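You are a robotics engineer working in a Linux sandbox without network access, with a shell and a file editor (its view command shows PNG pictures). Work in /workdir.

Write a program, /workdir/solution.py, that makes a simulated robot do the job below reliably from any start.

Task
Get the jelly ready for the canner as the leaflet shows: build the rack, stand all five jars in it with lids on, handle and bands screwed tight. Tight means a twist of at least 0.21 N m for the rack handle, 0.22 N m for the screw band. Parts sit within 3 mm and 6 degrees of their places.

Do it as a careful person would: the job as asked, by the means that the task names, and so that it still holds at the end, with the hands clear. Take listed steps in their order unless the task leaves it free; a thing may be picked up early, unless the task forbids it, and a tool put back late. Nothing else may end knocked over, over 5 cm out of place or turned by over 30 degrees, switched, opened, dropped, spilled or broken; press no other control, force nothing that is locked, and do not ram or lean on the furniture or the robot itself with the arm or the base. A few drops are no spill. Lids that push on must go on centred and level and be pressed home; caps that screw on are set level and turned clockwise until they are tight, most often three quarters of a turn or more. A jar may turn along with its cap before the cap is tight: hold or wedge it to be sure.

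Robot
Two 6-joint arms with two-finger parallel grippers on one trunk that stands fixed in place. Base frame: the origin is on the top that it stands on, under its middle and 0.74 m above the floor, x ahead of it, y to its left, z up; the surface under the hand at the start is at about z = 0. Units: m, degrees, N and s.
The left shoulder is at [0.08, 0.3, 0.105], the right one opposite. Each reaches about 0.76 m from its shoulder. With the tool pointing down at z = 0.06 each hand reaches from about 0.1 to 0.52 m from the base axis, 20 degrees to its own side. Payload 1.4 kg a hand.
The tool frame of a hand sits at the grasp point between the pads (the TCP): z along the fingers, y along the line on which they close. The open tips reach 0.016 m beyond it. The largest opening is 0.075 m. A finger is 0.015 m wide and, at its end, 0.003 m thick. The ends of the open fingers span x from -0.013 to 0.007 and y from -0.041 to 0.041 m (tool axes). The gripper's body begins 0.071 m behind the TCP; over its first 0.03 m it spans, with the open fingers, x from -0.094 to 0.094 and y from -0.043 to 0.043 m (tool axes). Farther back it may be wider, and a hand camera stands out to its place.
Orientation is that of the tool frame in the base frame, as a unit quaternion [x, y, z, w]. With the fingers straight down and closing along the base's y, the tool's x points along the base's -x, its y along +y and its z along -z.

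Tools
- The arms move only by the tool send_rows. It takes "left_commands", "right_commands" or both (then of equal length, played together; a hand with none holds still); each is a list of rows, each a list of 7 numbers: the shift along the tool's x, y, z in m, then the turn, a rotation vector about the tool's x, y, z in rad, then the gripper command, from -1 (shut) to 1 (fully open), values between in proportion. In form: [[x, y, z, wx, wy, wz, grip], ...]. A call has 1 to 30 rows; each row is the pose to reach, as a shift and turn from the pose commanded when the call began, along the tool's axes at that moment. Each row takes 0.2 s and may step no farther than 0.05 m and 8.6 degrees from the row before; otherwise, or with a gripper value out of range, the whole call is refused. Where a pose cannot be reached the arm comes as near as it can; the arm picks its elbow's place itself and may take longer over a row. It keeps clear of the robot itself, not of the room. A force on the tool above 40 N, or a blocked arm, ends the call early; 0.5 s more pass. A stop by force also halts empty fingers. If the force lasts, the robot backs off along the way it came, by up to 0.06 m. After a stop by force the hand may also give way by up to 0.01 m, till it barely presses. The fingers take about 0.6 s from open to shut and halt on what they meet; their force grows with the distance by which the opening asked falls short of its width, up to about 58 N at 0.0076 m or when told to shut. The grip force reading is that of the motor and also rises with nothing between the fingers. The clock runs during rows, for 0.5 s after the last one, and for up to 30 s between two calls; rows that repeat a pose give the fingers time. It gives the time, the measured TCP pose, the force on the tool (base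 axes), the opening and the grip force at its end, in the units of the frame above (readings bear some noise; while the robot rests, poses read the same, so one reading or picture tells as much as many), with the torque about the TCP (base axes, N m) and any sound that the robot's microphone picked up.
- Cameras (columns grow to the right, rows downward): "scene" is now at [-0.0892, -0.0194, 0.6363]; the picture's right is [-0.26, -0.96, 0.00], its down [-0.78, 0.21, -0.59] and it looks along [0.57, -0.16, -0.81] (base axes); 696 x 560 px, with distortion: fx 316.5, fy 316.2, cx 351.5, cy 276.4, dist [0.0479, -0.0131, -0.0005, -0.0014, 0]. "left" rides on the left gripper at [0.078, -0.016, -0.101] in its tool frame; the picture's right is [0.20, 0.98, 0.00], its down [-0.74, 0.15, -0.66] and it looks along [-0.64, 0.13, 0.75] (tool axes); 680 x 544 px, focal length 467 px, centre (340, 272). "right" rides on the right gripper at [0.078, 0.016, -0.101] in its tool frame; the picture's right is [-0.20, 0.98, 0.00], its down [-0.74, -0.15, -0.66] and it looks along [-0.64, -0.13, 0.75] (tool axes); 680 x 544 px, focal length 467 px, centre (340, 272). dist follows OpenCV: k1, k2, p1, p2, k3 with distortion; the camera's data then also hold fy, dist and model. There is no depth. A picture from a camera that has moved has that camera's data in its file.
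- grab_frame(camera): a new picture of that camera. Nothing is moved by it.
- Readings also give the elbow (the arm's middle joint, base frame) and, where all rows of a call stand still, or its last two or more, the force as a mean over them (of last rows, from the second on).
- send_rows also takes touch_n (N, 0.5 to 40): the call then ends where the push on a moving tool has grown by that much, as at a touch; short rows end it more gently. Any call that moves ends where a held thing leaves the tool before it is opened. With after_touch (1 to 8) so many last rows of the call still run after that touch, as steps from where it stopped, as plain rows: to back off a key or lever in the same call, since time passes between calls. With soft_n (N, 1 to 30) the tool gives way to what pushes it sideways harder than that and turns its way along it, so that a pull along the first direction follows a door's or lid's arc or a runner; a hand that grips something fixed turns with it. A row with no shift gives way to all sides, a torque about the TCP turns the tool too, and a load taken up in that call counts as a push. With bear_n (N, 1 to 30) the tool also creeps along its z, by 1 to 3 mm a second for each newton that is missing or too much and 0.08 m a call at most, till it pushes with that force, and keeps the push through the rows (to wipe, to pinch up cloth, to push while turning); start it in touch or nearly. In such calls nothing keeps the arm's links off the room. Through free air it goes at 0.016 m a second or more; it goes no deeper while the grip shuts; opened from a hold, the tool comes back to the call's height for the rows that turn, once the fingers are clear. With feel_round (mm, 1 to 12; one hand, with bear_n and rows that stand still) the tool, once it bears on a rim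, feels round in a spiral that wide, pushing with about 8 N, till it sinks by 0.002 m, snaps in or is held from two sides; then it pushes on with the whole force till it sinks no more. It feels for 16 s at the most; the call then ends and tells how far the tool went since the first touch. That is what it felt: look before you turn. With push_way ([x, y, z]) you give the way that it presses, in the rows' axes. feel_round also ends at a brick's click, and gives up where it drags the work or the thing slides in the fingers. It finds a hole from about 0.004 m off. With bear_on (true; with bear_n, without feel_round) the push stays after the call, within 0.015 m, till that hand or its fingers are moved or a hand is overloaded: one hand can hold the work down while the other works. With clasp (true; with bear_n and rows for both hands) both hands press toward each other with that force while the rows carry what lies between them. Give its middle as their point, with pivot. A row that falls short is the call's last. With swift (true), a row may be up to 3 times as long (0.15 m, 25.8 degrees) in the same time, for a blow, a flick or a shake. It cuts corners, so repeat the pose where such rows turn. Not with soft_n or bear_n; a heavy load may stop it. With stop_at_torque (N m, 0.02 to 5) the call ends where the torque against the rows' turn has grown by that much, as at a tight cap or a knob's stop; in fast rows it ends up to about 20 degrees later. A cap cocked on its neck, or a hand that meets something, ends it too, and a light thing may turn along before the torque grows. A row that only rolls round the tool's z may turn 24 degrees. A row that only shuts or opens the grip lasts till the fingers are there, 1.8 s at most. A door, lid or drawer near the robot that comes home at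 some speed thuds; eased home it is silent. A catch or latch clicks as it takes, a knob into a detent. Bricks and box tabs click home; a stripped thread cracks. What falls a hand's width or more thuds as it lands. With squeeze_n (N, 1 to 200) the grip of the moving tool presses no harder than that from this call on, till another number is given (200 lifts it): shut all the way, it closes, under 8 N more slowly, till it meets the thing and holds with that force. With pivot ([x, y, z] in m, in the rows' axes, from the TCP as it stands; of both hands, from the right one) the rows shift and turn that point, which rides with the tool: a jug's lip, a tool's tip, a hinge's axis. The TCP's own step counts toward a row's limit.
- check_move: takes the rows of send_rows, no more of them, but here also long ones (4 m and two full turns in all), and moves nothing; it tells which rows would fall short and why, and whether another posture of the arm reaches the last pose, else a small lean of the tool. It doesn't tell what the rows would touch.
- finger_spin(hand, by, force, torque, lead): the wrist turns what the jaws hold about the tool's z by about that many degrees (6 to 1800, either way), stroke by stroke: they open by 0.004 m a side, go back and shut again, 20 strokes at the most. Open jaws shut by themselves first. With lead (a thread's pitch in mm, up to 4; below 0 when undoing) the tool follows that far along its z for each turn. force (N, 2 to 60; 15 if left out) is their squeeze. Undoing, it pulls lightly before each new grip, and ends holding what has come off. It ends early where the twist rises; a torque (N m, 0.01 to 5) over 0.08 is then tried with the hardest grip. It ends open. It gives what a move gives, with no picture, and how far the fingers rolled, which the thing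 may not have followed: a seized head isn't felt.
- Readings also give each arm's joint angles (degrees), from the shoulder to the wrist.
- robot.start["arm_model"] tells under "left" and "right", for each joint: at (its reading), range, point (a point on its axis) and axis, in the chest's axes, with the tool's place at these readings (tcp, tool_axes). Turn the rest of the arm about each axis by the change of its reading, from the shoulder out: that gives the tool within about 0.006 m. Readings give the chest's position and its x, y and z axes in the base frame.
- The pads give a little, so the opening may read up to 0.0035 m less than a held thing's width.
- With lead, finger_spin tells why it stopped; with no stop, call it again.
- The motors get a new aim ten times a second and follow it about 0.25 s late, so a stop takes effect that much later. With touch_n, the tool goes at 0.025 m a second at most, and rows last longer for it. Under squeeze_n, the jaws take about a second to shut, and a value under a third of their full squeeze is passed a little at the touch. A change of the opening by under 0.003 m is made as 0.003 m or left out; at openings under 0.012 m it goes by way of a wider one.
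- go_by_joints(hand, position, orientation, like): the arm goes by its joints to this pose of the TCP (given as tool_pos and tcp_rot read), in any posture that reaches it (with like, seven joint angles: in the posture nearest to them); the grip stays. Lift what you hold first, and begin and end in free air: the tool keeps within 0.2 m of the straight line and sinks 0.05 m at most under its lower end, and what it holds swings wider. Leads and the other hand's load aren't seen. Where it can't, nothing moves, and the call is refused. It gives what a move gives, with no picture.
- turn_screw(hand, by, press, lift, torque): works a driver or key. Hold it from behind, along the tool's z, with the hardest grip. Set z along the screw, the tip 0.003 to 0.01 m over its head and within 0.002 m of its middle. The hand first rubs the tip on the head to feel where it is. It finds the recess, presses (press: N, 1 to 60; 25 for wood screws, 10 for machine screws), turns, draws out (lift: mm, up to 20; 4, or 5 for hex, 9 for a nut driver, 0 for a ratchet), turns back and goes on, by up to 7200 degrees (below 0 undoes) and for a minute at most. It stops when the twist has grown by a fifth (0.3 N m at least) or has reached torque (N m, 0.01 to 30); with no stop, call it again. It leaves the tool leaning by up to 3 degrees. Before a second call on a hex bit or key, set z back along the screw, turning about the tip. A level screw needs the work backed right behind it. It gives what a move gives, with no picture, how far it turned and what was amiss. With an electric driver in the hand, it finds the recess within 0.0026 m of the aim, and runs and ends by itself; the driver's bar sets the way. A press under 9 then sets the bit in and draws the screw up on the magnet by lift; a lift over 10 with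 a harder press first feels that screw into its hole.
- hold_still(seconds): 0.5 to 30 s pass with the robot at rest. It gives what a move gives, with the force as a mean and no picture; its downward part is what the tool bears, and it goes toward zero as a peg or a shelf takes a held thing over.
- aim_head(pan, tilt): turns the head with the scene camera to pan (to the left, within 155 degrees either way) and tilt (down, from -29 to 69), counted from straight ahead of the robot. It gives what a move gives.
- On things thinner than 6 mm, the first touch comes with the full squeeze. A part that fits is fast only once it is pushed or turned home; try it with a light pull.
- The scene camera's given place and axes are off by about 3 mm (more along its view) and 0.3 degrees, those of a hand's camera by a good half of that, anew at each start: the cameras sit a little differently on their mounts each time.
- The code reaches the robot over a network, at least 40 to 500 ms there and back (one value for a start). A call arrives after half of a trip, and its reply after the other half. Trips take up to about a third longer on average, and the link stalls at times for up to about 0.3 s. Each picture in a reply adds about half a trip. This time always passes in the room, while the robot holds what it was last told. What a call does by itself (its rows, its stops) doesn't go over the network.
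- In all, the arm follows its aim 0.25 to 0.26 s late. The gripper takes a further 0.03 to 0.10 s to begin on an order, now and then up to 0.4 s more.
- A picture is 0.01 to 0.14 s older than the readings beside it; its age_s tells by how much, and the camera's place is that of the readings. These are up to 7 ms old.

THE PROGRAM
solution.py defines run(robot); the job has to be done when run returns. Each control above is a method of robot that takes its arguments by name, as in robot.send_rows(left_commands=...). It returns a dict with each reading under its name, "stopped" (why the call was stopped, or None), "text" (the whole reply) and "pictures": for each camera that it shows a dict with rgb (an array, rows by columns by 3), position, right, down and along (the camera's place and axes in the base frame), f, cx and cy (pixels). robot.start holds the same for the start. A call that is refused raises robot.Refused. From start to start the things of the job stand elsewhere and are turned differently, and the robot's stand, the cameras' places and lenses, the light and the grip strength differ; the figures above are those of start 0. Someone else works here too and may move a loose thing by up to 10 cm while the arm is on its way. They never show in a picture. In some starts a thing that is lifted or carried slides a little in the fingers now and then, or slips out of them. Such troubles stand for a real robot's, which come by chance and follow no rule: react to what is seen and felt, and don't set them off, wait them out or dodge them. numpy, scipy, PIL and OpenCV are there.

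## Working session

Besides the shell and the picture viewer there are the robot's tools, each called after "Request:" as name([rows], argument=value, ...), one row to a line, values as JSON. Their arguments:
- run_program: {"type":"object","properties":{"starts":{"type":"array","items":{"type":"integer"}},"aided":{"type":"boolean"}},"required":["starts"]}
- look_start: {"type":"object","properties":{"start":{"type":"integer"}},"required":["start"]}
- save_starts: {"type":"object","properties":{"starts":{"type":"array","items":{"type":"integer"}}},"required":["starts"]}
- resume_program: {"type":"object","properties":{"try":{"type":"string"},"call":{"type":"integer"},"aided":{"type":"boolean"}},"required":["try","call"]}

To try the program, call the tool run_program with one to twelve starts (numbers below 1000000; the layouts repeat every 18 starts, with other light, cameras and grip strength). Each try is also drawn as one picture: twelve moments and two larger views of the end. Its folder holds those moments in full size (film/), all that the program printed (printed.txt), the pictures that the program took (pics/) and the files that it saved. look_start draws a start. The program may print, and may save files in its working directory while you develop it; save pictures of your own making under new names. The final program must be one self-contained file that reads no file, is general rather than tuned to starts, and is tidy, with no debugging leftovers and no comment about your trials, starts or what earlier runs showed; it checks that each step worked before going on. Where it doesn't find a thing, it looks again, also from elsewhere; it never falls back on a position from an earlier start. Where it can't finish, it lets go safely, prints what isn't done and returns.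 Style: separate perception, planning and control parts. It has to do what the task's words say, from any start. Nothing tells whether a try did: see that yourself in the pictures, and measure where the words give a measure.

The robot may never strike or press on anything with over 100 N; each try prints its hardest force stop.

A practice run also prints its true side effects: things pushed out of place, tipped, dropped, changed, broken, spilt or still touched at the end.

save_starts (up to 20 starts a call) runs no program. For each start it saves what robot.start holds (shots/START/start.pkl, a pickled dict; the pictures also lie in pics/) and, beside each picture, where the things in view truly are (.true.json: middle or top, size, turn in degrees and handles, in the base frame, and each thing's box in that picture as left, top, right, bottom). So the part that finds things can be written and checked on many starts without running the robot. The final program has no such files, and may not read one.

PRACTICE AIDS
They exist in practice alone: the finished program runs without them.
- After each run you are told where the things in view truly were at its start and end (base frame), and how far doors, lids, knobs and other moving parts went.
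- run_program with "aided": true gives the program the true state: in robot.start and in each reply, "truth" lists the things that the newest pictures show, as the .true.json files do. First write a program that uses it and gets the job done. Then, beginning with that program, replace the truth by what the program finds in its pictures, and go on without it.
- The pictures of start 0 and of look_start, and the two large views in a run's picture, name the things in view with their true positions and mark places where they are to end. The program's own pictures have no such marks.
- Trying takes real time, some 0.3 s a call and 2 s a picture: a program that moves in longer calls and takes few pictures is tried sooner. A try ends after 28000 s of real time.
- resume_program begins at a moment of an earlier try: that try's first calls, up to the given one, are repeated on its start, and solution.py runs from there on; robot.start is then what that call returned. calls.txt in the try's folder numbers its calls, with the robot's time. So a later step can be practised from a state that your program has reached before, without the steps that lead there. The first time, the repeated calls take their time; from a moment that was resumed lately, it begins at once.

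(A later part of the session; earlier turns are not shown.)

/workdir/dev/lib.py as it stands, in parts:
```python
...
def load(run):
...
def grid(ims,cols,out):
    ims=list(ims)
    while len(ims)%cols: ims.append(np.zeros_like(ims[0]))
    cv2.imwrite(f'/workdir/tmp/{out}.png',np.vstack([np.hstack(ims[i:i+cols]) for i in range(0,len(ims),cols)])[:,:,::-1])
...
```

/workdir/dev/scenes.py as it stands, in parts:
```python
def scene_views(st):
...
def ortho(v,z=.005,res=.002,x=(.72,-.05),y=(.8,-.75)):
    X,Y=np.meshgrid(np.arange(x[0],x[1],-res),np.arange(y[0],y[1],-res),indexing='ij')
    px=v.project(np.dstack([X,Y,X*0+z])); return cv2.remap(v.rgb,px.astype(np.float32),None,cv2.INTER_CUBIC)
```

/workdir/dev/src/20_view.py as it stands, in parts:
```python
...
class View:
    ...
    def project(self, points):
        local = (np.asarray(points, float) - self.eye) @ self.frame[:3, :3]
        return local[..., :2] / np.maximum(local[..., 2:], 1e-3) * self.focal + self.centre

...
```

```bash
cd /workdir/dev; cat lib.py scenes.py; cat t13_.py t14_.py t15_.py t16_.py
```

```text
import sys, glob, os, pickle, cv2, numpy as np
np.set_printoptions(precision=3,suppress=True,linewidth=190)
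exec(''.join(open(f).read() for f in sorted(glob.glob('/workdir/dev/src/*.py'))))
def load(run):
    run=sorted(glob.glob(f'/workdir/runs/{run}*'))[0]
    log=pickle.load(open(run+'/log.pkl','rb'))
    fs=sorted([f for f in glob.glob(f'{run}/pics/*.png') if not os.path.basename(f).startswith('000_')],key=lambda f:int(os.path.basename(f).split('_')[0]))
    pics=[e for e in log if 'pic' in e]
    fs=fs[len(fs)-len(pics):]
    for e,f in zip(pics,fs):
        e['cam']=list(e['pic'])[0]; e['p']=e['pic'][e['cam']]; e['file']=f
    return log,[None]+pics
def picture(e): return dict(e['p'],rgb=cv2.imread(e['file'])[:,:,::-1].copy())
def view_of(e):
    v=View(picture(e),e['state'][e['cam']]['cam'] if e['cam']!='scene' and 'state' in e else None)
    return v
def grid(ims,cols,out):
    ims=list(ims)
    while len(ims)%cols: ims.append(np.zeros_like(ims[0]))
    cv2.imwrite(f'/workdir/tmp/{out}.png',np.vstack([np.hstack(ims[i:i+cols]) for i in range(0,len(ims),cols)])[:,:,::-1])
def show(v,items,Z=3,S=110,c=None,asp=.7):
    P=[trace(v,sh,F)[1] for sh,F in items]; c=np.vstack(P).mean(0).round() if c is None else np.array(c)
    im=cv2.warpAffine(v.rgb,np.array([[Z,0,-Z*(c[0]-S)+(Z-1)/2],[0,Z,-Z*(c[1]-S*asp)+(Z-1)/2]],float),(int(2*S*Z),int(2*asp*S*Z)),flags=cv2.INTER_CUBIC)
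    for px,col in zip(P,((0,0,255),(0,255,0),(255,0,255),(0,255,255))*9):
        for p in px: cv2.circle(im,tuple(((p-(c-(S,S*asp)))*Z+(Z-1)/2).round().astype(int)),2 if Z>2 else 1,col,-1)
    return im
def hview(e):
    v=view_of(e); st=e['state'][e['cam']]; hide_hand(v,st['tool'],st['width']); return v,st['tool']
def scene_views(st):
    run=('007' if st<9 else '008')+f'_start{st}'
    run=f'/workdir/runs/{run}'
    log=pickle.load(open(run+'/log.pkl','rb')); P=[e for e in log if 'pic' in e]
    fs=sorted([f for f in glob.glob(f'{run}/pics/*.png') if not os.path.basename(f).startswith('000_')],key=lambda f:int(os.path.basename(f).split('_')[0]))
    out={}
    for e,f in zip(P,fs):
        v=View(dict(e['pic']['scene'],rgb=cv2.imread(f)[:,:,::-1].copy())); v.e=e; out[e['tag']]=v
    return out
def ortho(v,z=.005,res=.002,x=(.72,-.05),y=(.8,-.75)):
    X,Y=np.meshgrid(np.arange(x[0],x[1],-res),np.arange(y[0],y[1],-res),indexing='ij')
    px=v.project(np.dstack([X,Y,X*0+z])); return cv2.remap(v.rgb,px.astype(np.float32),None,cv2.INTER_CUBIC)

def near(R, name, P): return sorted(truth_of(R, name), key=lambda t: np.linalg.norm(np.array(t['centre'][:2]) - P[:2]))[0]
def run(robot):
    R, arms, kw = begin(robot); P, ringp, J, things = (kw[k] for k in ('P', 'ringp', 'J', 'things')); a = arms['right']
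    try:
        b = lambda p: bearing(p - BASES[a.side]); b0 = b(P)
        top = apply(J, (0, 0, .0633)); cols = columns(R, P, things + [(P, .097, .036)]); cols2 = cols + [(J[:3, 3], .026, .068)]
        R.tag = 'band'; F = pose(place=(.148, .085, .0)); lean = np.radians(32)
        held = pick2(R, a, BAND, F, .007, .05, b(F[:3, 3]), lean, cols2, 25, .008)
        yaw = b(top) + np.radians(15); out = heading(yaw); left = np.cross(UP, out)
        goto(a, over(held, top + .03 * UP, yaw), cols2, .05, cargo_of(held, .025, .014))
        def look():
            nonlocal held, J, top
            v = a.look(); held, s = in_hand2(a, BAND, held, v); v.hide(apply(a.tool @ held, tube_points((0, 0, -.002), (0, 0, .016), .0255)))
            J2, s2 = fit_outline(v, LIDDED_JAR, [pose(place=J[:3, 3] * (1, 1, 0) + .006 * UP)], np.array([.003, .003, .001, .01, .01, 1e-4]), .005)
            if s2 > .4: J = J2
            top = apply(J, (0, 0, .0633)); return '%.2f %.2f' % (s, s2)
        look()
        for mode, ox, oy in [('t', 0, 1), ('t', 0, 0), ('t', 0, 0), ('t', 0, 0)]:
            q = solve_joints(a.side, over(held, top, yaw)); a.move(forward(a.side, landing(a, q, held, top[2] + .022)[0]), step=.015)
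            s = look(); goal = top + (out * ox + left * oy) / 1000
            T = over(held, goal, yaw); th = np.radians(9); n = miss = lag = None
            keys = [tilted(T, goal, left, -th, -out * .0025 + .008 * UP), tilted(T, goal, left, -th, -out * .0025 + .0008 * UP), tilted(T, goal, left, -th, out * .0025 + .0005 * UP), shifted(T, out * .002 - .003 * UP), shifted(T, -.007 * UP)]
            a.move(keys[0], step=.01)
            for k0, k1 in zip(keys, keys[1:]):
                a.follow([solve_joints(a.side, blend(k0, k1, t)) for t in (.25, .5, .75, 1)]); print('   ', gap(k1, a.tool)[:3] * 1e3, yawof(R, 'band', top), yawof(R, 'lid', top), yawof(R, 'jelly', top))
            e = ((a.tool @ held)[:3, 3] - top) * 1e3; a.look()
            print(mode, ox, oy, s, 'end', e)
            if e[2] < -4.5: break
            a.move(shifted(a.tool, .012 * UP), step=.006)
        else: return
        def turn(angles, push):
            T = a.tool; c = apply(T, (0, 0, .008)); j0, b0 = near(R, 'jelly', top)['yaw'], near(R, 'band', top)['yaw']; tz = []; last = 0
            a.follow([solve_joints(a.side, T)] * 3, push=push)
            for d in angles:
                a.follow([solve_joints(a.side, about(T, c, -t)) for t in np.radians(np.linspace(last, d, int(abs(d - last) / 7) + 2)[1:])], push=push); last = d
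                tz.append(a.torque[2] + np.cross(a.tool[:3, 3] - c, a.force)[2])
                if a.stopped: print(a.stopped); break
            dj, db = (np.degrees(wrap(np.radians(near(R, n, top)['yaw'] - x))) for n, x in (('jelly', j0), ('band', b0)))
            print(' push', push, 'F', a.force, 'Tz', ' '.join('%.2f' % t for t in tz), 'band %.0f jar %.0f' % (db, dj), gap(T, a.tool)[:3] * 1e3, yawof(R, 'band', top), yawof(R, 'jelly', top), yawof(R, 'plate', top))
            return dj
        def regrip(start, squeeze):
            nonlocal top
            a.follow([a.q] * 2, push=np.zeros(3)); a.set_grip(.058)
            T = a.tool; a.follow([solve_joints(a.side, about(T, top, t)) for t in np.linspace(0, b(top) + np.radians(start) - bearing(-T[:3, 0]), 9)[1:]])
            F, s = locate(a, BAND, pose(place=top - .008 * UP))
            if s < .5 or np.linalg.norm(F[:2, 3] - top[:2]) > .008: raise RuntimeError('lost')
            top = F[:3, 3] + .008 * UP
            G = grasp_pose(F, .008, b(top) + np.radians(start), lean, .008); a.move(shifted(G, .008 * UP), step=.01); a.move(G, step=.01); a.set_grip(0, squeeze_n=squeeze)
        turn((20, 40, 60), -6 * UP)
        for k in range(10):
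            regrip(15, 40)
            if turn((20, 40, 60), -10 * UP) < -20: break
        inward = unit((P - top) * (1, 1, 0))
        for push, side in ((0, 0), (10, 0), (20, 0), (30, 0), (38, 0), (20, 8), (30, 8), (30, 14), (30, -14), (34, 18)):
            regrip(0, 60); turn((6, 12, 18, 24, 30), -push * UP + side * inward)
    finally:
        R.save()

def near(R, name, P): return sorted(truth_of(R, name), key=lambda t: np.linalg.norm(np.array(t['centre'][:2]) - P[:2]))[0]
def run(robot):
    R, arms, kw = begin(robot); P, ringp, J, things = (kw[k] for k in ('P', 'ringp', 'J', 'things')); a = arms['right']
    try:
        b = lambda p: bearing(p - BASES[a.side]); b0 = b(P)
        top = apply(J, (0, 0, .0633)); cols = columns(R, P, things + [(P, .097, .036)]); cols2 = cols + [(J[:3, 3], .026, .068)]
        R.tag = 'band'; F = pose(place=(.148, .085, .0)); lean = np.radians(32)
        held = pick2(R, a, BAND, F, .007, .05, b(F[:3, 3]), lean, cols2, 25, .008)
        yaw = b(top) + np.radians(15); out = heading(yaw); left = np.cross(UP, out)
        goto(a, over(held, top + .03 * UP, yaw), cols2, .05, cargo_of(held, .025, .014))
        def look():
            nonlocal held, J, top
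            v = a.look(); held, s = in_hand2(a, BAND, held, v); v.hide(apply(a.tool @ held, tube_points((0, 0, -.002), (0, 0, .016), .0255)))
            J2, s2 = fit_outline(v, LIDDED_JAR, [pose(place=J[:3, 3] * (1, 1, 0) + .006 * UP)], np.array([.003, .003, .001, .01, .01, 1e-4]), .005)
            if s2 > .4: J = J2
            top = apply(J, (0, 0, .0633)); return '%.2f %.2f' % (s, s2)
        look()
        for mode, ox, oy in [('t', 1.2, -1), ('t', 0, 0), ('t', 0, 0), ('t', 0, 0)]:
            q = solve_joints(a.side, over(held, top, yaw)); a.move(forward(a.side, landing(a, q, held, top[2] + .022)[0]), step=.015)
            s = look(); goal = top + (out * ox + left * oy) / 1000
            T = over(held, goal, yaw); th = np.radians(9); n = miss = lag = None
            keys = [tilted(T, goal, left, -th, -out * .0025 + .008 * UP), tilted(T, goal, left, -th, -out * .0025 + .0008 * UP), tilted(T, goal, left, -th, out * .0025 + .0005 * UP), shifted(T, out * .002 - .003 * UP), shifted(T, -.007 * UP)]
            a.move(keys[0], step=.01)
            for k0, k1 in zip(keys, keys[1:]):
                a.follow([solve_joints(a.side, blend(k0, k1, t)) for t in (.25, .5, .75, 1)]); print('   ', gap(k1, a.tool)[:3] * 1e3, yawof(R, 'band', top), yawof(R, 'lid', top), yawof(R, 'jelly', top))
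            e = ((a.tool @ held)[:3, 3] - top) * 1e3; a.look()
            print(mode, ox, oy, s, 'end', e)
            if e[2] < -4.5: break
            a.move(shifted(a.tool, .012 * UP), step=.006)
        else: return
        def turn(angles, push):
            T = a.tool; c = apply(T, (0, 0, .008)); j0, b0 = near(R, 'jelly', top)['yaw'], near(R, 'band', top)['yaw']; tz = []; last = 0
            a.follow([solve_joints(a.side, T)] * 3, push=push)
            for d in angles:
                a.follow([solve_joints(a.side, about(T, c, -t)) for t in np.radians(np.linspace(last, d, int(abs(d - last) / 7) + 2)[1:])], push=push); last = d
                tz.append(a.torque[2] + np.cross(a.tool[:3, 3] - c, a.force)[2])
                if a.stopped: print(a.stopped); break
            dj, db = (np.degrees(wrap(np.radians(near(R, n, top)['yaw'] - x))) for n, x in (('jelly', j0), ('band', b0)))
            print(' push', push, 'F', a.force, 'Tz', ' '.join('%.2f' % t for t in tz), 'band %.0f jar %.0f' % (db, dj), gap(T, a.tool)[:3] * 1e3, yawof(R, 'band', top), yawof(R, 'jelly', top), yawof(R, 'plate', top))
            return dj
        def regrip(start, squeeze):
            nonlocal top
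            a.follow([a.q] * 2, push=np.zeros(3)); a.set_grip(.058)
            T = a.tool; a.follow([solve_joints(a.side, about(T, top, t)) for t in np.linspace(0, b(top) + np.radians(start) - bearing(-T[:3, 0]), 9)[1:]])
            F, s = locate(a, BAND, pose(place=top - .008 * UP))
            if s < .5 or np.linalg.norm(F[:2, 3] - top[:2]) > .008: raise RuntimeError('lost')
            top = F[:3, 3] + .008 * UP
            G = grasp_pose(F, .008, b(top) + np.radians(start), lean, .008); a.move(shifted(G, .008 * UP), step=.01); a.move(G, step=.01); a.set_grip(0, squeeze_n=squeeze)
        turn((20, 40, 60), -6 * UP)
        for k in range(10):
            regrip(15, 40)
            if turn((60,), -10 * UP) < -20: break
        regrip(0, 60); Tr = a.tool; a.move(shifted(Tr, .05 * UP), step=.015); held = inverse(Tr) @ pose(place=top * (1, 1, 0) + .006 * UP)
        print('lifted', yawof(R, 'jelly', top), a.force)
        for spot in ((.30, -.36, .008), (.19, -.16, 0)):
            spot = np.array(spot); T = over(held, spot, b(spot) + .3)
            goto(a, shifted(T, .02 * UP), cols, .05, cargo_of(held, .027, .062)); a.move(T, step=.01); top = spot + .059 * UP; a.look()
            for push in (0, 10, 20, 30, 36):
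                turn((4, 8, 12, 16), -push * UP); a.follow([a.q] * 2, push=np.zeros(3)); print(odd(R.last)); a.set_grip(.058); a.move(T, step=.01); a.set_grip(0, squeeze_n=60)
            a.move(shifted(T, .02 * UP), step=.01)
    finally:
        R.save()

def near(R, name, P): return sorted(truth_of(R, name), key=lambda t: np.linalg.norm(np.array(t['centre'][:2]) - P[:2]))[0]
def run(robot):
    R, arms, kw = begin(robot); P, ringp, J, things = (kw[k] for k in ('P', 'ringp', 'J', 'things')); a = arms['right']
    try:
        b = lambda p: bearing(p - BASES[a.side]); b0 = b(P)
        top = apply(J, (0, 0, .0633)); cols = columns(R, P, things + [(P, .097, .036)]); cols2 = cols + [(J[:3, 3], .026, .068)]
        R.tag = 'band'; F = pose(place=(.148, .085, .0)); lean = np.radians(32)
        held = pick2(R, a, BAND, F, .007, .05, b(F[:3, 3]), lean, cols2, 25, .008)
        yaw = b(top) + np.radians(15); out = heading(yaw); left = np.cross(UP, out)
        goto(a, over(held, top + .03 * UP, yaw), cols2, .05, cargo_of(held, .025, .014))
        def look():
            nonlocal held, J, top
            v = a.look(); held, s = in_hand2(a, BAND, held, v); v.hide(apply(a.tool @ held, tube_points((0, 0, -.002), (0, 0, .016), .0255)))
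            J2, s2 = fit_outline(v, LIDDED_JAR, [pose(place=J[:3, 3] * (1, 1, 0) + .006 * UP)], np.array([.003, .003, .001, .01, .01, 1e-4]), .005)
            if s2 > .4: J = J2
            top = apply(J, (0, 0, .0633)); return '%.2f %.2f' % (s, s2)
        look()
        for mode, ox, oy in [('t', -1.2, 1), ('t', 0, 0), ('t', 0, 0), ('t', 0, 0)]:
            q = solve_joints(a.side, over(held, top, yaw)); a.move(forward(a.side, landing(a, q, held, top[2] + .022)[0]), step=.015)
            s = look(); goal = top + (out * ox + left * oy) / 1000
            T = over(held, goal, yaw); th = np.radians(9); n = miss = lag = None
            keys = [tilted(T, goal, left, -th, -out * .0025 + .008 * UP), tilted(T, goal, left, -th, -out * .0025 + .0008 * UP), tilted(T, goal, left, -th, out * .0025 + .0005 * UP), shifted(T, out * .002 - .003 * UP), shifted(T, -.007 * UP)]
            a.move(keys[0], step=.01)
            for k0, k1 in zip(keys, keys[1:]):
                a.follow([solve_joints(a.side, blend(k0, k1, t)) for t in (.25, .5, .75, 1)]); print('   ', gap(k1, a.tool)[:3] * 1e3, yawof(R, 'band', top), yawof(R, 'lid', top), yawof(R, 'jelly', top))
            e = ((a.tool @ held)[:3, 3] - top) * 1e3; a.look()
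            print(mode, ox, oy, s, 'end', e)
            if e[2] < -4.5: break
            a.move(shifted(a.tool, .012 * UP), step=.006)
        else: return
        def turn(angles, push):
            T = a.tool; c = apply(T, (0, 0, .008)); j0, b0 = near(R, 'jelly', top)['yaw'], near(R, 'band', top)['yaw']; tz = []; last = 0
            a.follow([solve_joints(a.side, T)] * 3, push=push)
            for d in angles:
                a.follow([solve_joints(a.side, about(T, c, -t)) for t in np.radians(np.linspace(last, d, int(abs(d - last) / 7) + 2)[1:])], push=push); last = d
                tz.append(a.torque[2] + np.cross(a.tool[:3, 3] - c, a.force)[2])
                if a.stopped: print(a.stopped); break
            dj, db = (np.degrees(wrap(np.radians(near(R, n, top)['yaw'] - x))) for n, x in (('jelly', j0), ('band', b0)))
            print(' push', push, 'F', a.force, 'Tz', ' '.join('%.2f' % t for t in tz), 'band %.0f jar %.0f' % (db, dj), gap(T, a.tool)[:3] * 1e3, yawof(R, 'band', top), yawof(R, 'jelly', top), yawof(R, 'plate', top))
            return dj
        def regrip(start, squeeze):
            nonlocal top
            a.follow([a.q] * 2, push=np.zeros(3)); a.set_grip(.058)
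            T = a.tool; a.follow([solve_joints(a.side, about(T, top, t)) for t in np.linspace(0, b(top) + np.radians(start) - bearing(-T[:3, 0]), 9)[1:]])
            F, s = locate(a, BAND, pose(place=top - .008 * UP))
            if s < .5 or np.linalg.norm(F[:2, 3] - top[:2]) > .008: raise RuntimeError('lost')
            top = F[:3, 3] + .008 * UP
            G = grasp_pose(F, .008, b(top) + np.radians(start), lean, .008); a.move(shifted(G, .008 * UP), step=.01); a.move(G, step=.01); a.set_grip(0, squeeze_n=squeeze)
        turn((20, 40, 60), -6 * UP)
        for k in range(10):
            regrip(15, 40)
            if turn((60,), -10 * UP) < -20: break
        regrip(0, 60); Tr = a.tool; a.move(shifted(Tr, .05 * UP), step=.015); held = inverse(Tr) @ pose(place=top * (1, 1, 0) + .006 * UP)
        print('lifted', yawof(R, 'jelly', top), a.force)
        checkpoint(R, arms, 'lifted', P=P, ringp=ringp, J=J, things=things, held=held)
        for spot in ((.33, -.38, .008), (.22, -.03, 0), (.40, -.135 + .06, .006))[:2]:
            spot = np.array(spot); top = spot + .059 * UP
            for push in (0, 10, 20, 30, 36):
                T = over(held, spot, b(spot) + .3)
                if push == 0: goto(a, shifted(T, .02 * UP), cols, .05, cargo_of(held, .027, .062))
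                else: a.move(shifted(T, .006 * UP), step=.01)
                a.move(T, step=.01); a.look()
                turn((4, 8, 12, 16, 20, 24), -push * UP); a.follow([a.q] * 2, push=np.zeros(3))
            a.move(shifted(T, .02 * UP), step=.01)
    finally:
        R.save()
def near(R, name, P): return sorted(truth_of(R, name), key=lambda t: np.linalg.norm(np.array(t['centre'][:2]) - P[:2]))[0]
def body(m, T, q):
    L = link_frames(m.side, q); return np.vstack([apply(T, m.points), apply(L[2], FOREARM), apply(L[3], WRIST)])
def gp(h, yaw, lean, depth):
    T = tool_pose(h * UP, yaw, lean); return shifted(T, -depth * T[:3, 2])
def run(robot):
    R, arms, kw = begin(robot); P, ringp, J, things, held = (kw[k] for k in ('P', 'ringp', 'J', 'things', 'held')); a = arms['right']; o = arms['left']
    try:
        cols = columns(R, P, things + [(P, .097, .036)]); H = Heights(cols, .008); start = a.tool
        v = a.look(); print(yawof(R, 'band', J[:3, 3]), yawof(R, 'jelly', J[:3, 3]))
        hb, s = in_hand2(a, BAND, held @ pose(place=.0513 * UP), v); held = hb @ pose(place=-.0513 * UP); print('held', s)
        if s < .5 or near(R, 'jelly', J[:3, 3])['foot_top_z'][0] < .03: return
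        tw = Mover(a.model, .05); ho = Mover(o.model, .075); best = (0,)
        for x, y, z, tilt in itertools.product((.18, .22, .26), (-.12, -.06, 0), (.07, .1), (30, 45)):
            p = np.array([x, y, z]); b, b2 = (bearing(p - BASES[s]) for s in ('right', 'left'))
            F = pose(rot(np.radians(tilt) * heading(b2 + np.pi / 2)), p)
            for l2 in (65, 75, 85):
                T = F @ gp(.016, b2, np.radians(l2 + tilt), .004); q = ho.fits(T, H, .15)
                if q is None or ho.fits(shifted(T, -.05 * T[:3, 2]), H, .1) is None: continue
                tree = cKDTree(body(ho, T, q))
                for d in (-60, -30, 0, 30, 60):
                    Ts = [F @ over(held, np.zeros(3), b + np.radians(d + k)) for k in (15, -15)]; qs = [tw.fits(t, H, .15) for t in Ts]
                    if any(q is None for q in qs): continue
                    c = tree.query(np.vstack([body(tw, t, q) for t, q in zip(Ts, qs)]), distance_upper_bound=.05)[0].min()
                    if c > best[0]: best = (c, Ts[0], T, (x, y, z, tilt, l2, d))
        print(best[0], best[3]); _, A, B, _ = best
        a.load = 1.4; goto(a, A, cols, .05, cargo_of(held, .027, .062))
        v = a.look(); hb2, s = in_hand2(a, BAND, hb, v); print('in hand', s, gap(hb, hb2)[:3] * 1e3, np.degrees(gap(hb, hb2)[3:]), gap(A, a.tool)[:3] * 1e3)
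        F = a.tool @ hb2 @ pose(place=-.0513 * UP); B = F @ inverse(A @ held) @ B
        o.take_reading(R.last) if 'left_tool_pos' in R.last else None
        o.grip = 1.; goto(o, shifted(B, -.06 * B[:3, 2]), cols + [(F[:3, 3], .03, .01)], .075)
        v = o.look(); F2, s = fit_outline(v, JAR, [F], np.array([.004, .004, .004, .02, .02, 1e-4]), .01); print('holder sees', s, gap(F, F2)[:3] * 1e3)
        R.grab_frame(camera='scene')
        o.move(B, step=.015); print('holder at', gap(B, o.tool)[:3] * 1e3, o.stopped, odd(R.last))
        o.set_grip(0, squeeze_n=60); a.take_reading(R.last); print('grip', o.width, gap(B, o.tool)[:3] * 1e3, gap(A, a.tool)[:3] * 1e3, o.force, a.force, odd(R.last))
        R.grab_frame(camera='scene'); o.look(); a.look()
        T = a.tool; F = T @ held; axis = F[:3, 2]; c = apply(F, (0, 0, .059)); O = o.tool
        def state(tag):
            if "left_joint angles" in R.last: o.take_reading(R.last)
            print(tag, 'twister %.1f holder %.1f' % (np.degrees(gap(T, a.tool)[3:] @ axis), np.degrees(gap(O, o.tool)[3:] @ axis)), 'Ta %.2f To %.2f' % ((a.torque + np.cross(a.tool[:3, 3] - c, a.force)) @ axis, (o.torque + np.cross(o.tool[:3, 3] - c, o.force)) @ axis), a.force, o.force, a.width, o.width, a.stopped, odd(R.last), yawof(R, 'band', c), yawof(R, 'jelly', c))
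        state('0')
        for d in range(3, 34, 3):
            a.follow([solve_joints(a.side, pose(rot(-axis * np.radians(d)), c) @ shifted(T, -c))], push=np.zeros(3)); state(d)
        R.grab_frame(camera='scene'); o.look(); a.look()
        a.follow([a.q] * 2, push=np.zeros(3)); o.take_reading(R.last); o.set_grip(.075); o.move(shifted(o.tool, -.06 * o.tool[:3, 2]))
        a.take_reading(R.last); v = a.look(); hb3, s = in_hand2(a, BAND, hb2, v); print('in hand', s, gap(hb2, hb3)[:3] * 1e3, np.degrees(gap(hb2, hb3)[3:]))
    finally:
        R.save()
```

```bash
cd /workdir; python3 -c "
import pickle
L=pickle.load(open('tmp/layouts.pkl','rb'))
print(type(L), len(L))
for k in ([0,1,12] if isinstance(L,dict) else [0,1,12]):
    print('layout',k)
    for t in L[k]: print('  ',t if not isinstance(t,dict) else (t['name'],t['centre'],t.get('size'),t.get('yaw'),t.get('tilt'),t.get('foot_top_z')))
"; ls runs; ls shots/0 shots/0/pics
```

```text
<class 'dict'> 18
layout 0
   ('canning rack plate', [0.323, -0.193, 0.026], [0.208, 0.208, 0.053], 8.0, 0, [0.0, 0.053])
   ('rack spacer', [0.484, -0.102, 0.013], [0.02, 0.02, 0.026], -142.0, 0, [0.0, 0.026])
   ('jar divider', [0.406, -0.475, 0.015], [0.188, 0.183, 0.014], -90.0, 0, [0.008, 0.022])
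   ('small jelly jar', [0.472, 0.203, 0.039], [0.052, 0.052, 0.062], -90.0, 0, [0.008, 0.07])
   ('flat jar lid', [0.397, 0.027, 0.019], [0.044, 0.044, 0.004], -90.0, 0, [0.017, 0.021])
   ('small jelly jar', [0.472, 0.115, 0.039], [0.052, 0.052, 0.062], -90.0, 0, [0.008, 0.07])
   ('flat jar lid', [0.322, 0.203, 0.019], [0.044, 0.044, 0.004], -90.0, 0, [0.017, 0.021])
   ('small jelly jar', [0.495, 0.01, 0.039], [0.052, 0.052, 0.062], 158.0, 0, [0.008, 0.07])
   ('flat jar lid', [0.322, 0.115, 0.019], [0.044, 0.044, 0.004], -90.0, 0, [0.017, 0.021])
   ('small jelly jar', [0.397, 0.203, 0.039], [0.052, 0.052, 0.062], -90.0, 0, [0.008, 0.07])
   ('flat jar lid', [0.322, 0.027, 0.019], [0.044, 0.044, 0.004], -90.0, 0, [0.017, 0.021])
   ('small jelly jar', [0.397, 0.115, 0.039], [0.052, 0.052, 0.062], -90.0, 0, [0.008, 0.07])
   ('flat jar lid', [0.247, 0.203, 0.019], [0.044, 0.044, 0.004], -90.0, 0, [0.017, 0.021])
   ('screw band', [0.141, 0.092, 0.007], [0.05, 0.05, 0.014], 70.0, 0, [0.0, 0.014])
   ('screw band', [0.147, 0.004, 0.007], [0.05, 0.05, 0.014], -56.0, 0, [0.0, 0.014])
   ('screw band', [0.254, -0.546, 0.015], [0.05, 0.05, 0.014], 3.0, 0, [0.008, 0.022])
   ('screw band', [0.135, -0.462, 0.007], [0.05, 0.05, 0.014], 129.0, 0, [0.0, 0.014])
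   ('rack handle', [0.421, -0.6, 0.021], [0.032, 0.032, 0.112], 9.0, 86, [0.001, 0.042])
   ('screw band', [0.22, -0.441, 0.015], [0.05, 0.05, 0.014], -2.0, 0, [0.008, 0.022])
layout 1
   ('canning rack plate', [0.372, 0.178, 0.026], [0.208, 0.208, 0.053], -161.0, 0, [0.0, 0.053])
   ('rack spacer', [0.378, 0.031, 0.009], [0.02, 0.02, 0.026], -1.0, 90, [-0.004, 0.022])
   ('jar divider', [0.406, -0.125, 0.015], [0.188, 0.183, 0.014], -90.0, 0, [0.008, 0.022])
   ('small jelly jar', [0.505, 0.567, 0.039], [0.052, 0.052, 0.062], 130.0, 0, [0.008, 0.07])
   ('flat jar lid', [0.397, 0.377, 0.019], [0.044, 0.044, 0.004], -90.0, 0, [0.017, 0.021])
   ('small jelly jar', [0.486, 0.477, 0.039], [0.052, 0.052, 0.062], 59.0, 0, [0.008, 0.07])
   ('flat jar lid', [0.322, 0.553, 0.019], [0.044, 0.044, 0.004], -90.0, 0, [0.017, 0.021])
   ('small jelly jar', [0.472, 0.377, 0.039], [0.052, 0.052, 0.062], -90.0, 0, [0.008, 0.07])
   ('flat jar lid', [0.322, 0.465, 0.019], [0.044, 0.044, 0.004], -90.0, 0, [0.017, 0.021])
   ('small jelly jar', [0.397, 0.553, 0.039], [0.052, 0.052, 0.062], -90.0, 0, [0.008, 0.07])
   ('flat jar lid', [0.322, 0.377, 0.019], [0.044, 0.044, 0.004], -90.0, 0, [0.017, 0.021])
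   ('small jelly jar', [0.397, 0.465, 0.039], [0.052, 0.052, 0.062], -90.0, 0, [0.008, 0.07])
   ('flat jar lid', [0.247, 0.553, 0.019], [0.044, 0.044, 0.004], -90.0, 0, [0.017, 0.021])
   ('rack handle', [0.433, -0.268, 0.016], [0.032, 0.032, 0.112], -108.0, 91, [-0.007, 0.04])
   ('screw band', [0.25, 0.431, 0.015], [0.05, 0.05, 0.014], 164.0, 0, [0.008, 0.022])
   ('screw band', [0.254, 0.352, 0.015], [0.05, 0.05, 0.014], -176.0, 0, [0.008, 0.022])
   ('screw band', [0.129, -0.191, 0.007], [0.05, 0.05, 0.014], -146.0, 0, [0.0, 0.014])
layout 12
   ('canning rack plate', [0.3, 0.02, 0.026], [0.208, 0.208, 0.053], -90.0, 0, [0.0, 0.053])
   ('rack spacer', [0.452, 0.012, 0.013], [0.02, 0.02, 0.026], 37.0, 0, [0.0, 0.026])
   ('jar divider', [0.356, -0.275, 0.015], [0.188, 0.183, 0.014], -90.0, 0, [0.008, 0.022])
   ('small jelly jar', [0.422, 0.403, 0.039], [0.052, 0.052, 0.062], -90.0, 0, [0.008, 0.07])
   ('flat jar lid', [0.347, 0.227, 0.019], [0.044, 0.044, 0.004], -90.0, 0, [0.017, 0.021])
   ('small jelly jar', [0.422, 0.315, 0.039], [0.052, 0.052, 0.062], -90.0, 0, [0.008, 0.07])
   ('flat jar lid', [0.272, 0.403, 0.019], [0.044, 0.044, 0.004], -90.0, 0, [0.017, 0.021])
   ('small jelly jar', [0.435, 0.201, 0.039], [0.052, 0.052, 0.062], -62.0, 0, [0.008, 0.07])
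   ('flat jar lid', [0.272, 0.315, 0.019], [0.044, 0.044, 0.004], -90.0, 0, [0.017, 0.021])
   ('small jelly jar', [0.347, 0.403, 0.039], [0.052, 0.052, 0.062], -90.0, 0, [0.008, 0.07])
   ('flat jar lid', [0.272, 0.227, 0.019], [0.044, 0.044, 0.004], -90.0, 0, [0.017, 0.021])
   ('small jelly jar', [0.347, 0.315, 0.039], [0.052, 0.052, 0.062], -90.0, 0, [0.008, 0.07])
   ('rack handle', [0.421, -0.41, 0.018], [0.032, 0.032, 0.112], -83.0, 81, [-0.009, 0.045])
   ('screw band', [0.153, 0.278, 0.013], [0.05, 0.05, 0.014], -61.0, 15, [-0.002, 0.029])
   ('screw band', [0.182, 0.195, 0.015], [0.05, 0.05, 0.014], 57.0, 0, [0.008, 0.022])
   ('screw band', [0.102, -0.154, 0.007], [0.05, 0.05, 0.014], -113.0, 0, [0.0, 0.014])
   ('flat jar lid', [0.197, 0.403, 0.019], [0.044, 0.044, 0.004], -90.0, 0, [0.017, 0.021])
002_start15
003_start0
004_start0
005_start0
005_start12
005_start30
006_start15
007_start0
007_start1
007_start2
007_start3
007_start4
007_start5
007_start6
007_start7
007_start8
008_start10
008_start11
008_start12
008_start13
008_start14
008_start15
008_start16
008_start17
008_start9
009_start1
009_start5
009_start8
010_start5
011_start5
012_start15
013_start2
014_start2
015_start2
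016_start2
017_start2
018_start2
019_start2
020_start2
021_start2
022_start2
023_start2
024_start2
025_start2
026_start2
026_start5
027_start2
027_start4
028_start2
029_start2
030_start2
031_start2
032_start2
033_start2
034_start2
035_start2
shots/0:
pics
start.pkl

shots/0/pics:
000_left.json
000_left.png
000_left.true.json
000_right.json
000_right.png
000_right.true.json
000_scene.json
000_scene.png
000_scene.true.json
```

View /workdir/start0/pics/000_scene.png

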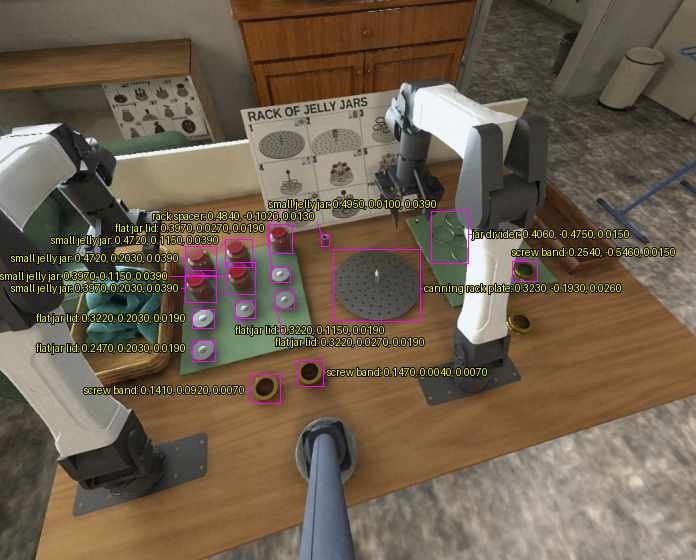

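```bash
cd /workdir; python3 -c "
import pickle,numpy as np
L=pickle.load(open('tmp/layouts.pkl','rb'))
for k in range(18):
    s='%2d '%k
    for nm in ('plate','spacer','divider','handle','jelly','lid','band'):
        ts=[t for t in L[k] if nm in t['name']]
        s+=' '+nm[0].upper()+':'+' '.join('%d,%d'%(t['centre'][0]*1e3,t['centre'][1]*1e3)+('/t%d'%t['tilt'] if t['tilt']>2 else '')+('y%d'%t['yaw'] if t['tilt']>45 else '') for t in (ts if nm!='lid' else ts[:1]))
    print(s)
"; cat > /tmp/a.py <<'E'
exec(open('/workdir/dev/lib.py').read()); exec(open('/workdir/dev/scenes.py').read())
V=scene_views(15)
for k,v in V.items(): print(k, v.e.get('head pan, tilt'), v.eye, v.frame[:3,2])
grid([V[k].rgb for k in V],2,'out')
E
python3 /tmp/a.py; cat dev/e4.py 2>/dev/null | head -40; grep -n "aim_head\|go_by" runs/007_start0/calls.txt
```

```text
 0  P:323,-193 S:484,-102 D:406,-475 H:421,-600/t86y9 J:472,203 472,115 495,10 397,203 397,115 L:397,27 B:141,92 147,4 254,-546 135,-462 220,-441
 1  P:372,178 S:378,31/t90y-1 D:406,-125 H:433,-268/t91y-108 J:505,567 486,477 472,377 397,553 397,465 L:397,377 B:250,431 254,352 129,-191
 2  P:345,-128 S:394,-289 D:396,-416 H:476,-528 J:472,253 472,165 472,77 397,253 397,165 L:397,77 B:199,170/t13 150,85
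 3  P:369,190 S:398,40/t90y7 D:406,-125 H:486,-237 J:504,559 491,462 472,377 397,553 397,465 L:397,377 B:47,472 173,366 122,-80 157,3 167,-197
 4  P:356,-132 S:498,-215 D:406,-425 H:408,-551/t86y3 J:497,236 494,114 487,36 399,235 417,132 L:404,59 B:94,27 64,156 254,-302
 5  P:358,164 S:502,64 D:406,-125 H:335,-258/t91y-133 J:509,556 486,449 493,348 397,553 389,438 L:397,377 B:61,549 238,333 231,-142
 6  P:385,-144 S:365,-265/t90y2 D:406,-425 H:474,-557/t86y179 J:506,262 523,179/t17 484,38 388,252 435,145 L:397,77 B:256,87 137,122
 7  P:303,-180 S:500,-215 D:406,-475 H:486,-587 J:472,203 524,118/t17 484,-74 397,203 397,115 L:397,27 B:149,153 205,24/t17 145,-412
 8  P:345,257 S:504,241 D:393,16 H:495,-140 J:472,653 472,565 497,396 397,653 397,565 L:397,477 B:130,478 236,441 229,86
 9  P:303,-149 S:456,-262/t90y-5 D:406,-425 H:332,-557/t80y-153 J:469,273 526,159/t15 474,-36 397,253 397,165 L:397,77 B:103,109 203,34/t11 247,-337
10  P:382,-161 S:439,-304 D:406,-475 H:390,-629/t85y-91 J:472,203 488,87 488,-4 397,203 397,115 L:397,27 B:45,137 123,35 223,-359
11  P:347,-164 S:471,-304 D:406,-475 H:420,-627/t86y-103 J:472,203 505,107 502,17 397,203 397,115 L:397,27 B:122,28 252,132 244,-359
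12  P:300,20 S:452,12 D:356,-275 H:421,-410/t81y-83 J:422,403 422,315 435,201 347,403 347,315 L:347,227 B:153,278/t15 182,195 102,-154
13  P:350,-130 S:493,-50 D:406,-425 H:399,-548/t86y17 J:523,265/t18 472,165 466,33 389,237 397,165 L:397,77 B:146,20 164,219 247,-337
14  P:353,-119 S:398,-267 D:406,-425 H:486,-537 J:526,253/t15 489,167 485,61 383,242 397,165 L:397,77 B:87,143 200,100/t14
15  P:322,55 S:496,69 D:406,-225 H:486,-337 J:493,461 492,356 474,279 399,455 399,367 L:399,279 B:202,374/t14 216,236/t12
16  P:350,170 S:301,26 D:406,-125 H:357,-264/t91y-64 J:472,553 472,465 499,87 397,553 397,465 L:397,377 B:132,484 237,418 153,-17
17  P:350,-130 S:496,-211 D:391,-404 H:637,-484/t85y-65 J:472,253 472,165 472,77 397,253 397,165 L:397,77 B:191,169/t11 222,26/t12 189,-445/t10
up None [-0.095  0.006  0.627] [ 0.479  0.042 -0.877]
park None [-0.095  0.006  0.627] [ 0.479  0.042 -0.877]
left None [-0.104  0.039  0.631] [ 0.434  0.303 -0.849]
right None [-0.104 -0.04   0.631] [ 0.433 -0.303 -0.849]
right2 None [-0.104 -0.04   0.631] [ 0.433 -0.303 -0.849]
def run(robot):
    R = Rig(robot)
    try:
        q = {k: joints_of(k, robot.start[k + '_joint angles']) for k in BASES}
        up = np.radians([0, 10, -15, -15, 0, 0])
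        for k in ('left', 'right'):
            R.goto(k, fk(k, up + [q[k][0], 0, 0, 0, 0, 0]))
        R.snap('scene', 'up')
        R.both({k: up + [sg * 2.0, 0, 0, 0, 0, 0] for k, sg in (('left', 1), ('right', -1))})
        R.snap('scene', 'park')
        R.call('aim_head', pan=35, tilt=58); R.snap('scene', 'left')
        R.call('aim_head', pan=-35, tilt=58); R.snap('scene', 'right')
        R.both({k: up + [sg * 1.1, 0, 0, 0, 0, 0] for k, sg in (('left', 1), ('right', -1))})
        R.snap('scene', 'right2')
    finally:
        R.save()
1:1 1.1 s go_by_joints
2:2 2.5 s go_by_joints
6:6 10.1 s aim_head
8:8 13.0 s aim_head
```

View /workdir/tmp/out.png

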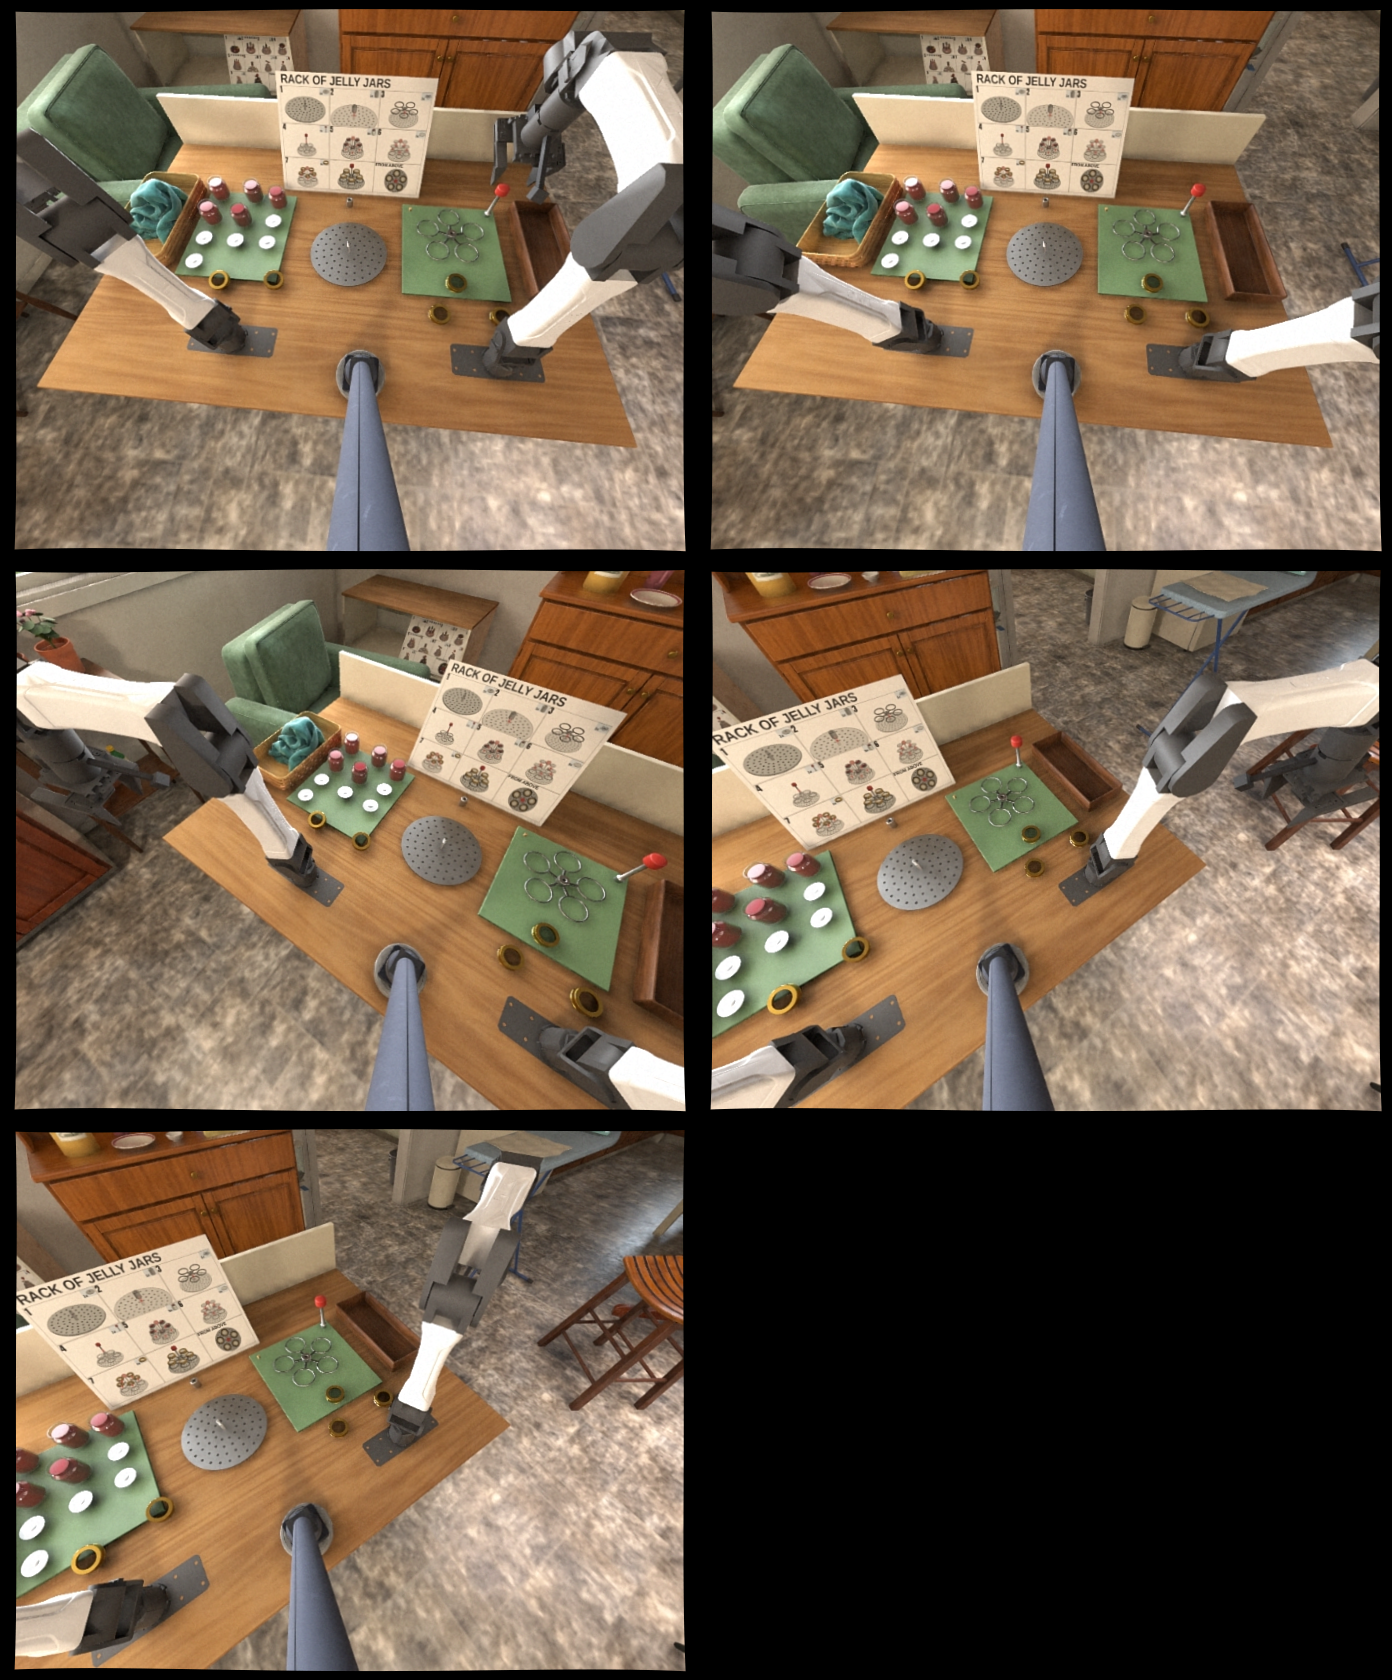

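```bash
cd /workdir; cat > /tmp/a.py <<'E'
exec(open('/workdir/dev/lib.py').read()); exec(open('/workdir/dev/scenes.py').read())
off={0:(0,0),1:(0,.35),2:(0,.05),3:(0,.35),4:(0,.05),5:(0,.35),6:(0,.05),7:(0,0),8:(0,.45),9:(0,.05),10:(0,0),11:(0,0),12:(-.05,.2),13:(0,.05),14:(0,.05),15:(0,.25),16:(0,.35),17:(0,.05)}
ims=[]
for st in (0,8,12,4):
    v=scene_views(st)['park']; ox,oy=off[st]
    im=ortho(v,0,.0022,(.85+ox,.1+ox),(.65+oy,-.95+oy)).copy()
    for x in np.arange(.1,.85,.1):
        for y in np.arange(-.9,.65,.1): cv2.circle(im,(int(round((.65-y)/.0022)),int(round((.85-x)/.0022))),1,(0,0,255),-1)
    ims.append(im)
grid(ims,2,'out')
E
python3 /tmp/a.py
```

```text
(no output)
```

View /workdir/tmp/out.png

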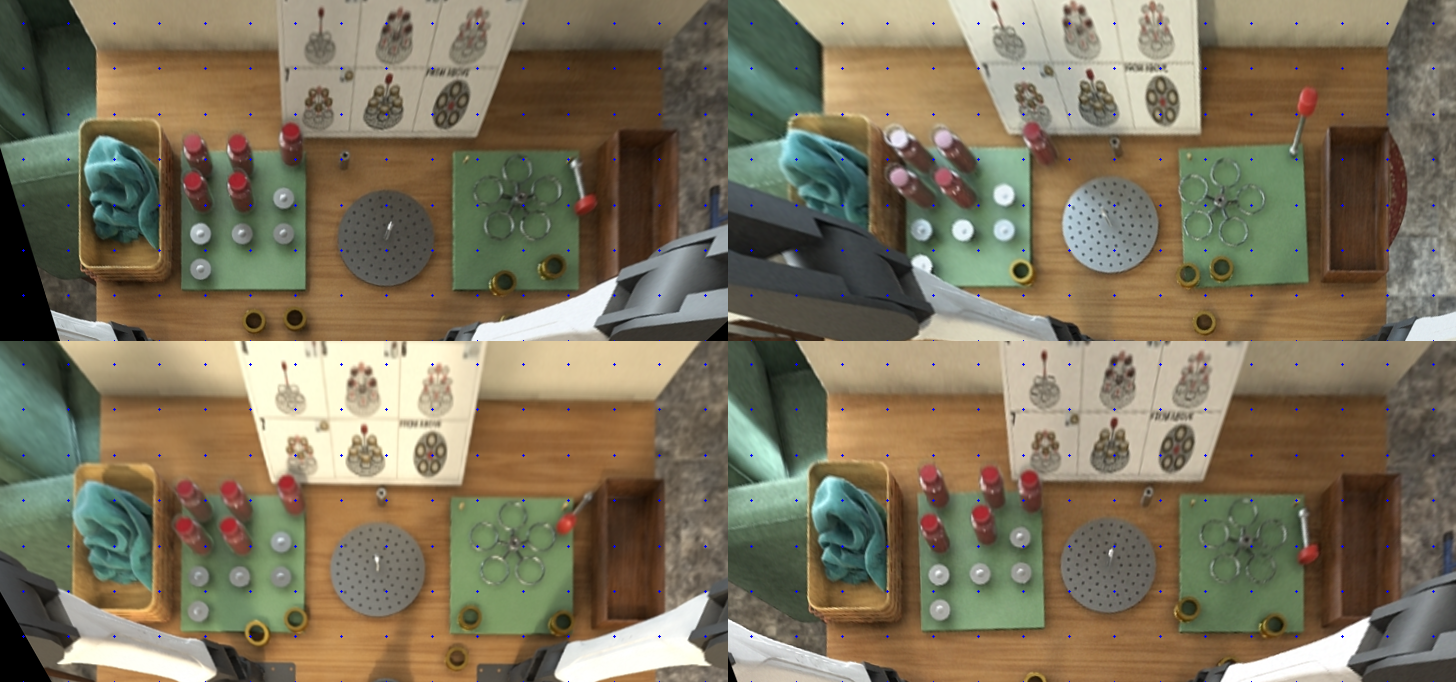

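```bash
cd /workdir; cat > /tmp/a.py <<'E'
exec(open('/workdir/dev/lib.py').read()); exec(open('/workdir/dev/scenes.py').read())
off={0:(0,0),1:(0,.35),2:(0,.05),3:(0,.35),4:(0,.05),5:(0,.35),6:(0,.05),7:(0,0),8:(0,.45),9:(0,.05),10:(0,0),11:(0,0),12:(-.05,.2),13:(0,.05),14:(0,.05),15:(0,.25),16:(0,.35),17:(0,.05)}
L=pickle.load(open('tmp/layouts.pkl','rb'))
rows=[]
for st in range(18):
    v=scene_views(st)['park']; ims=[]
    for nm,n in (('spacer',1),('handle',1),('divider',1),('jelly',2),('lid',1),('band',2)):
        for t in [t for t in L[st] if nm in t['name']][:n]:
            c=v.project(np.array(t['centre'])).round(); S=46 if nm=='divider' else 23 if nm!='handle' else 32
            ims.append(cv2.resize(cv2.getRectSubPix(v.rgb,(2*S,2*S),tuple(c)),(92,92),interpolation=cv2.INTER_CUBIC))
    rows.append(np.hstack(ims))
grid(rows,2,'out')
E
python3 /tmp/a.py
```

```text
(no output)
```

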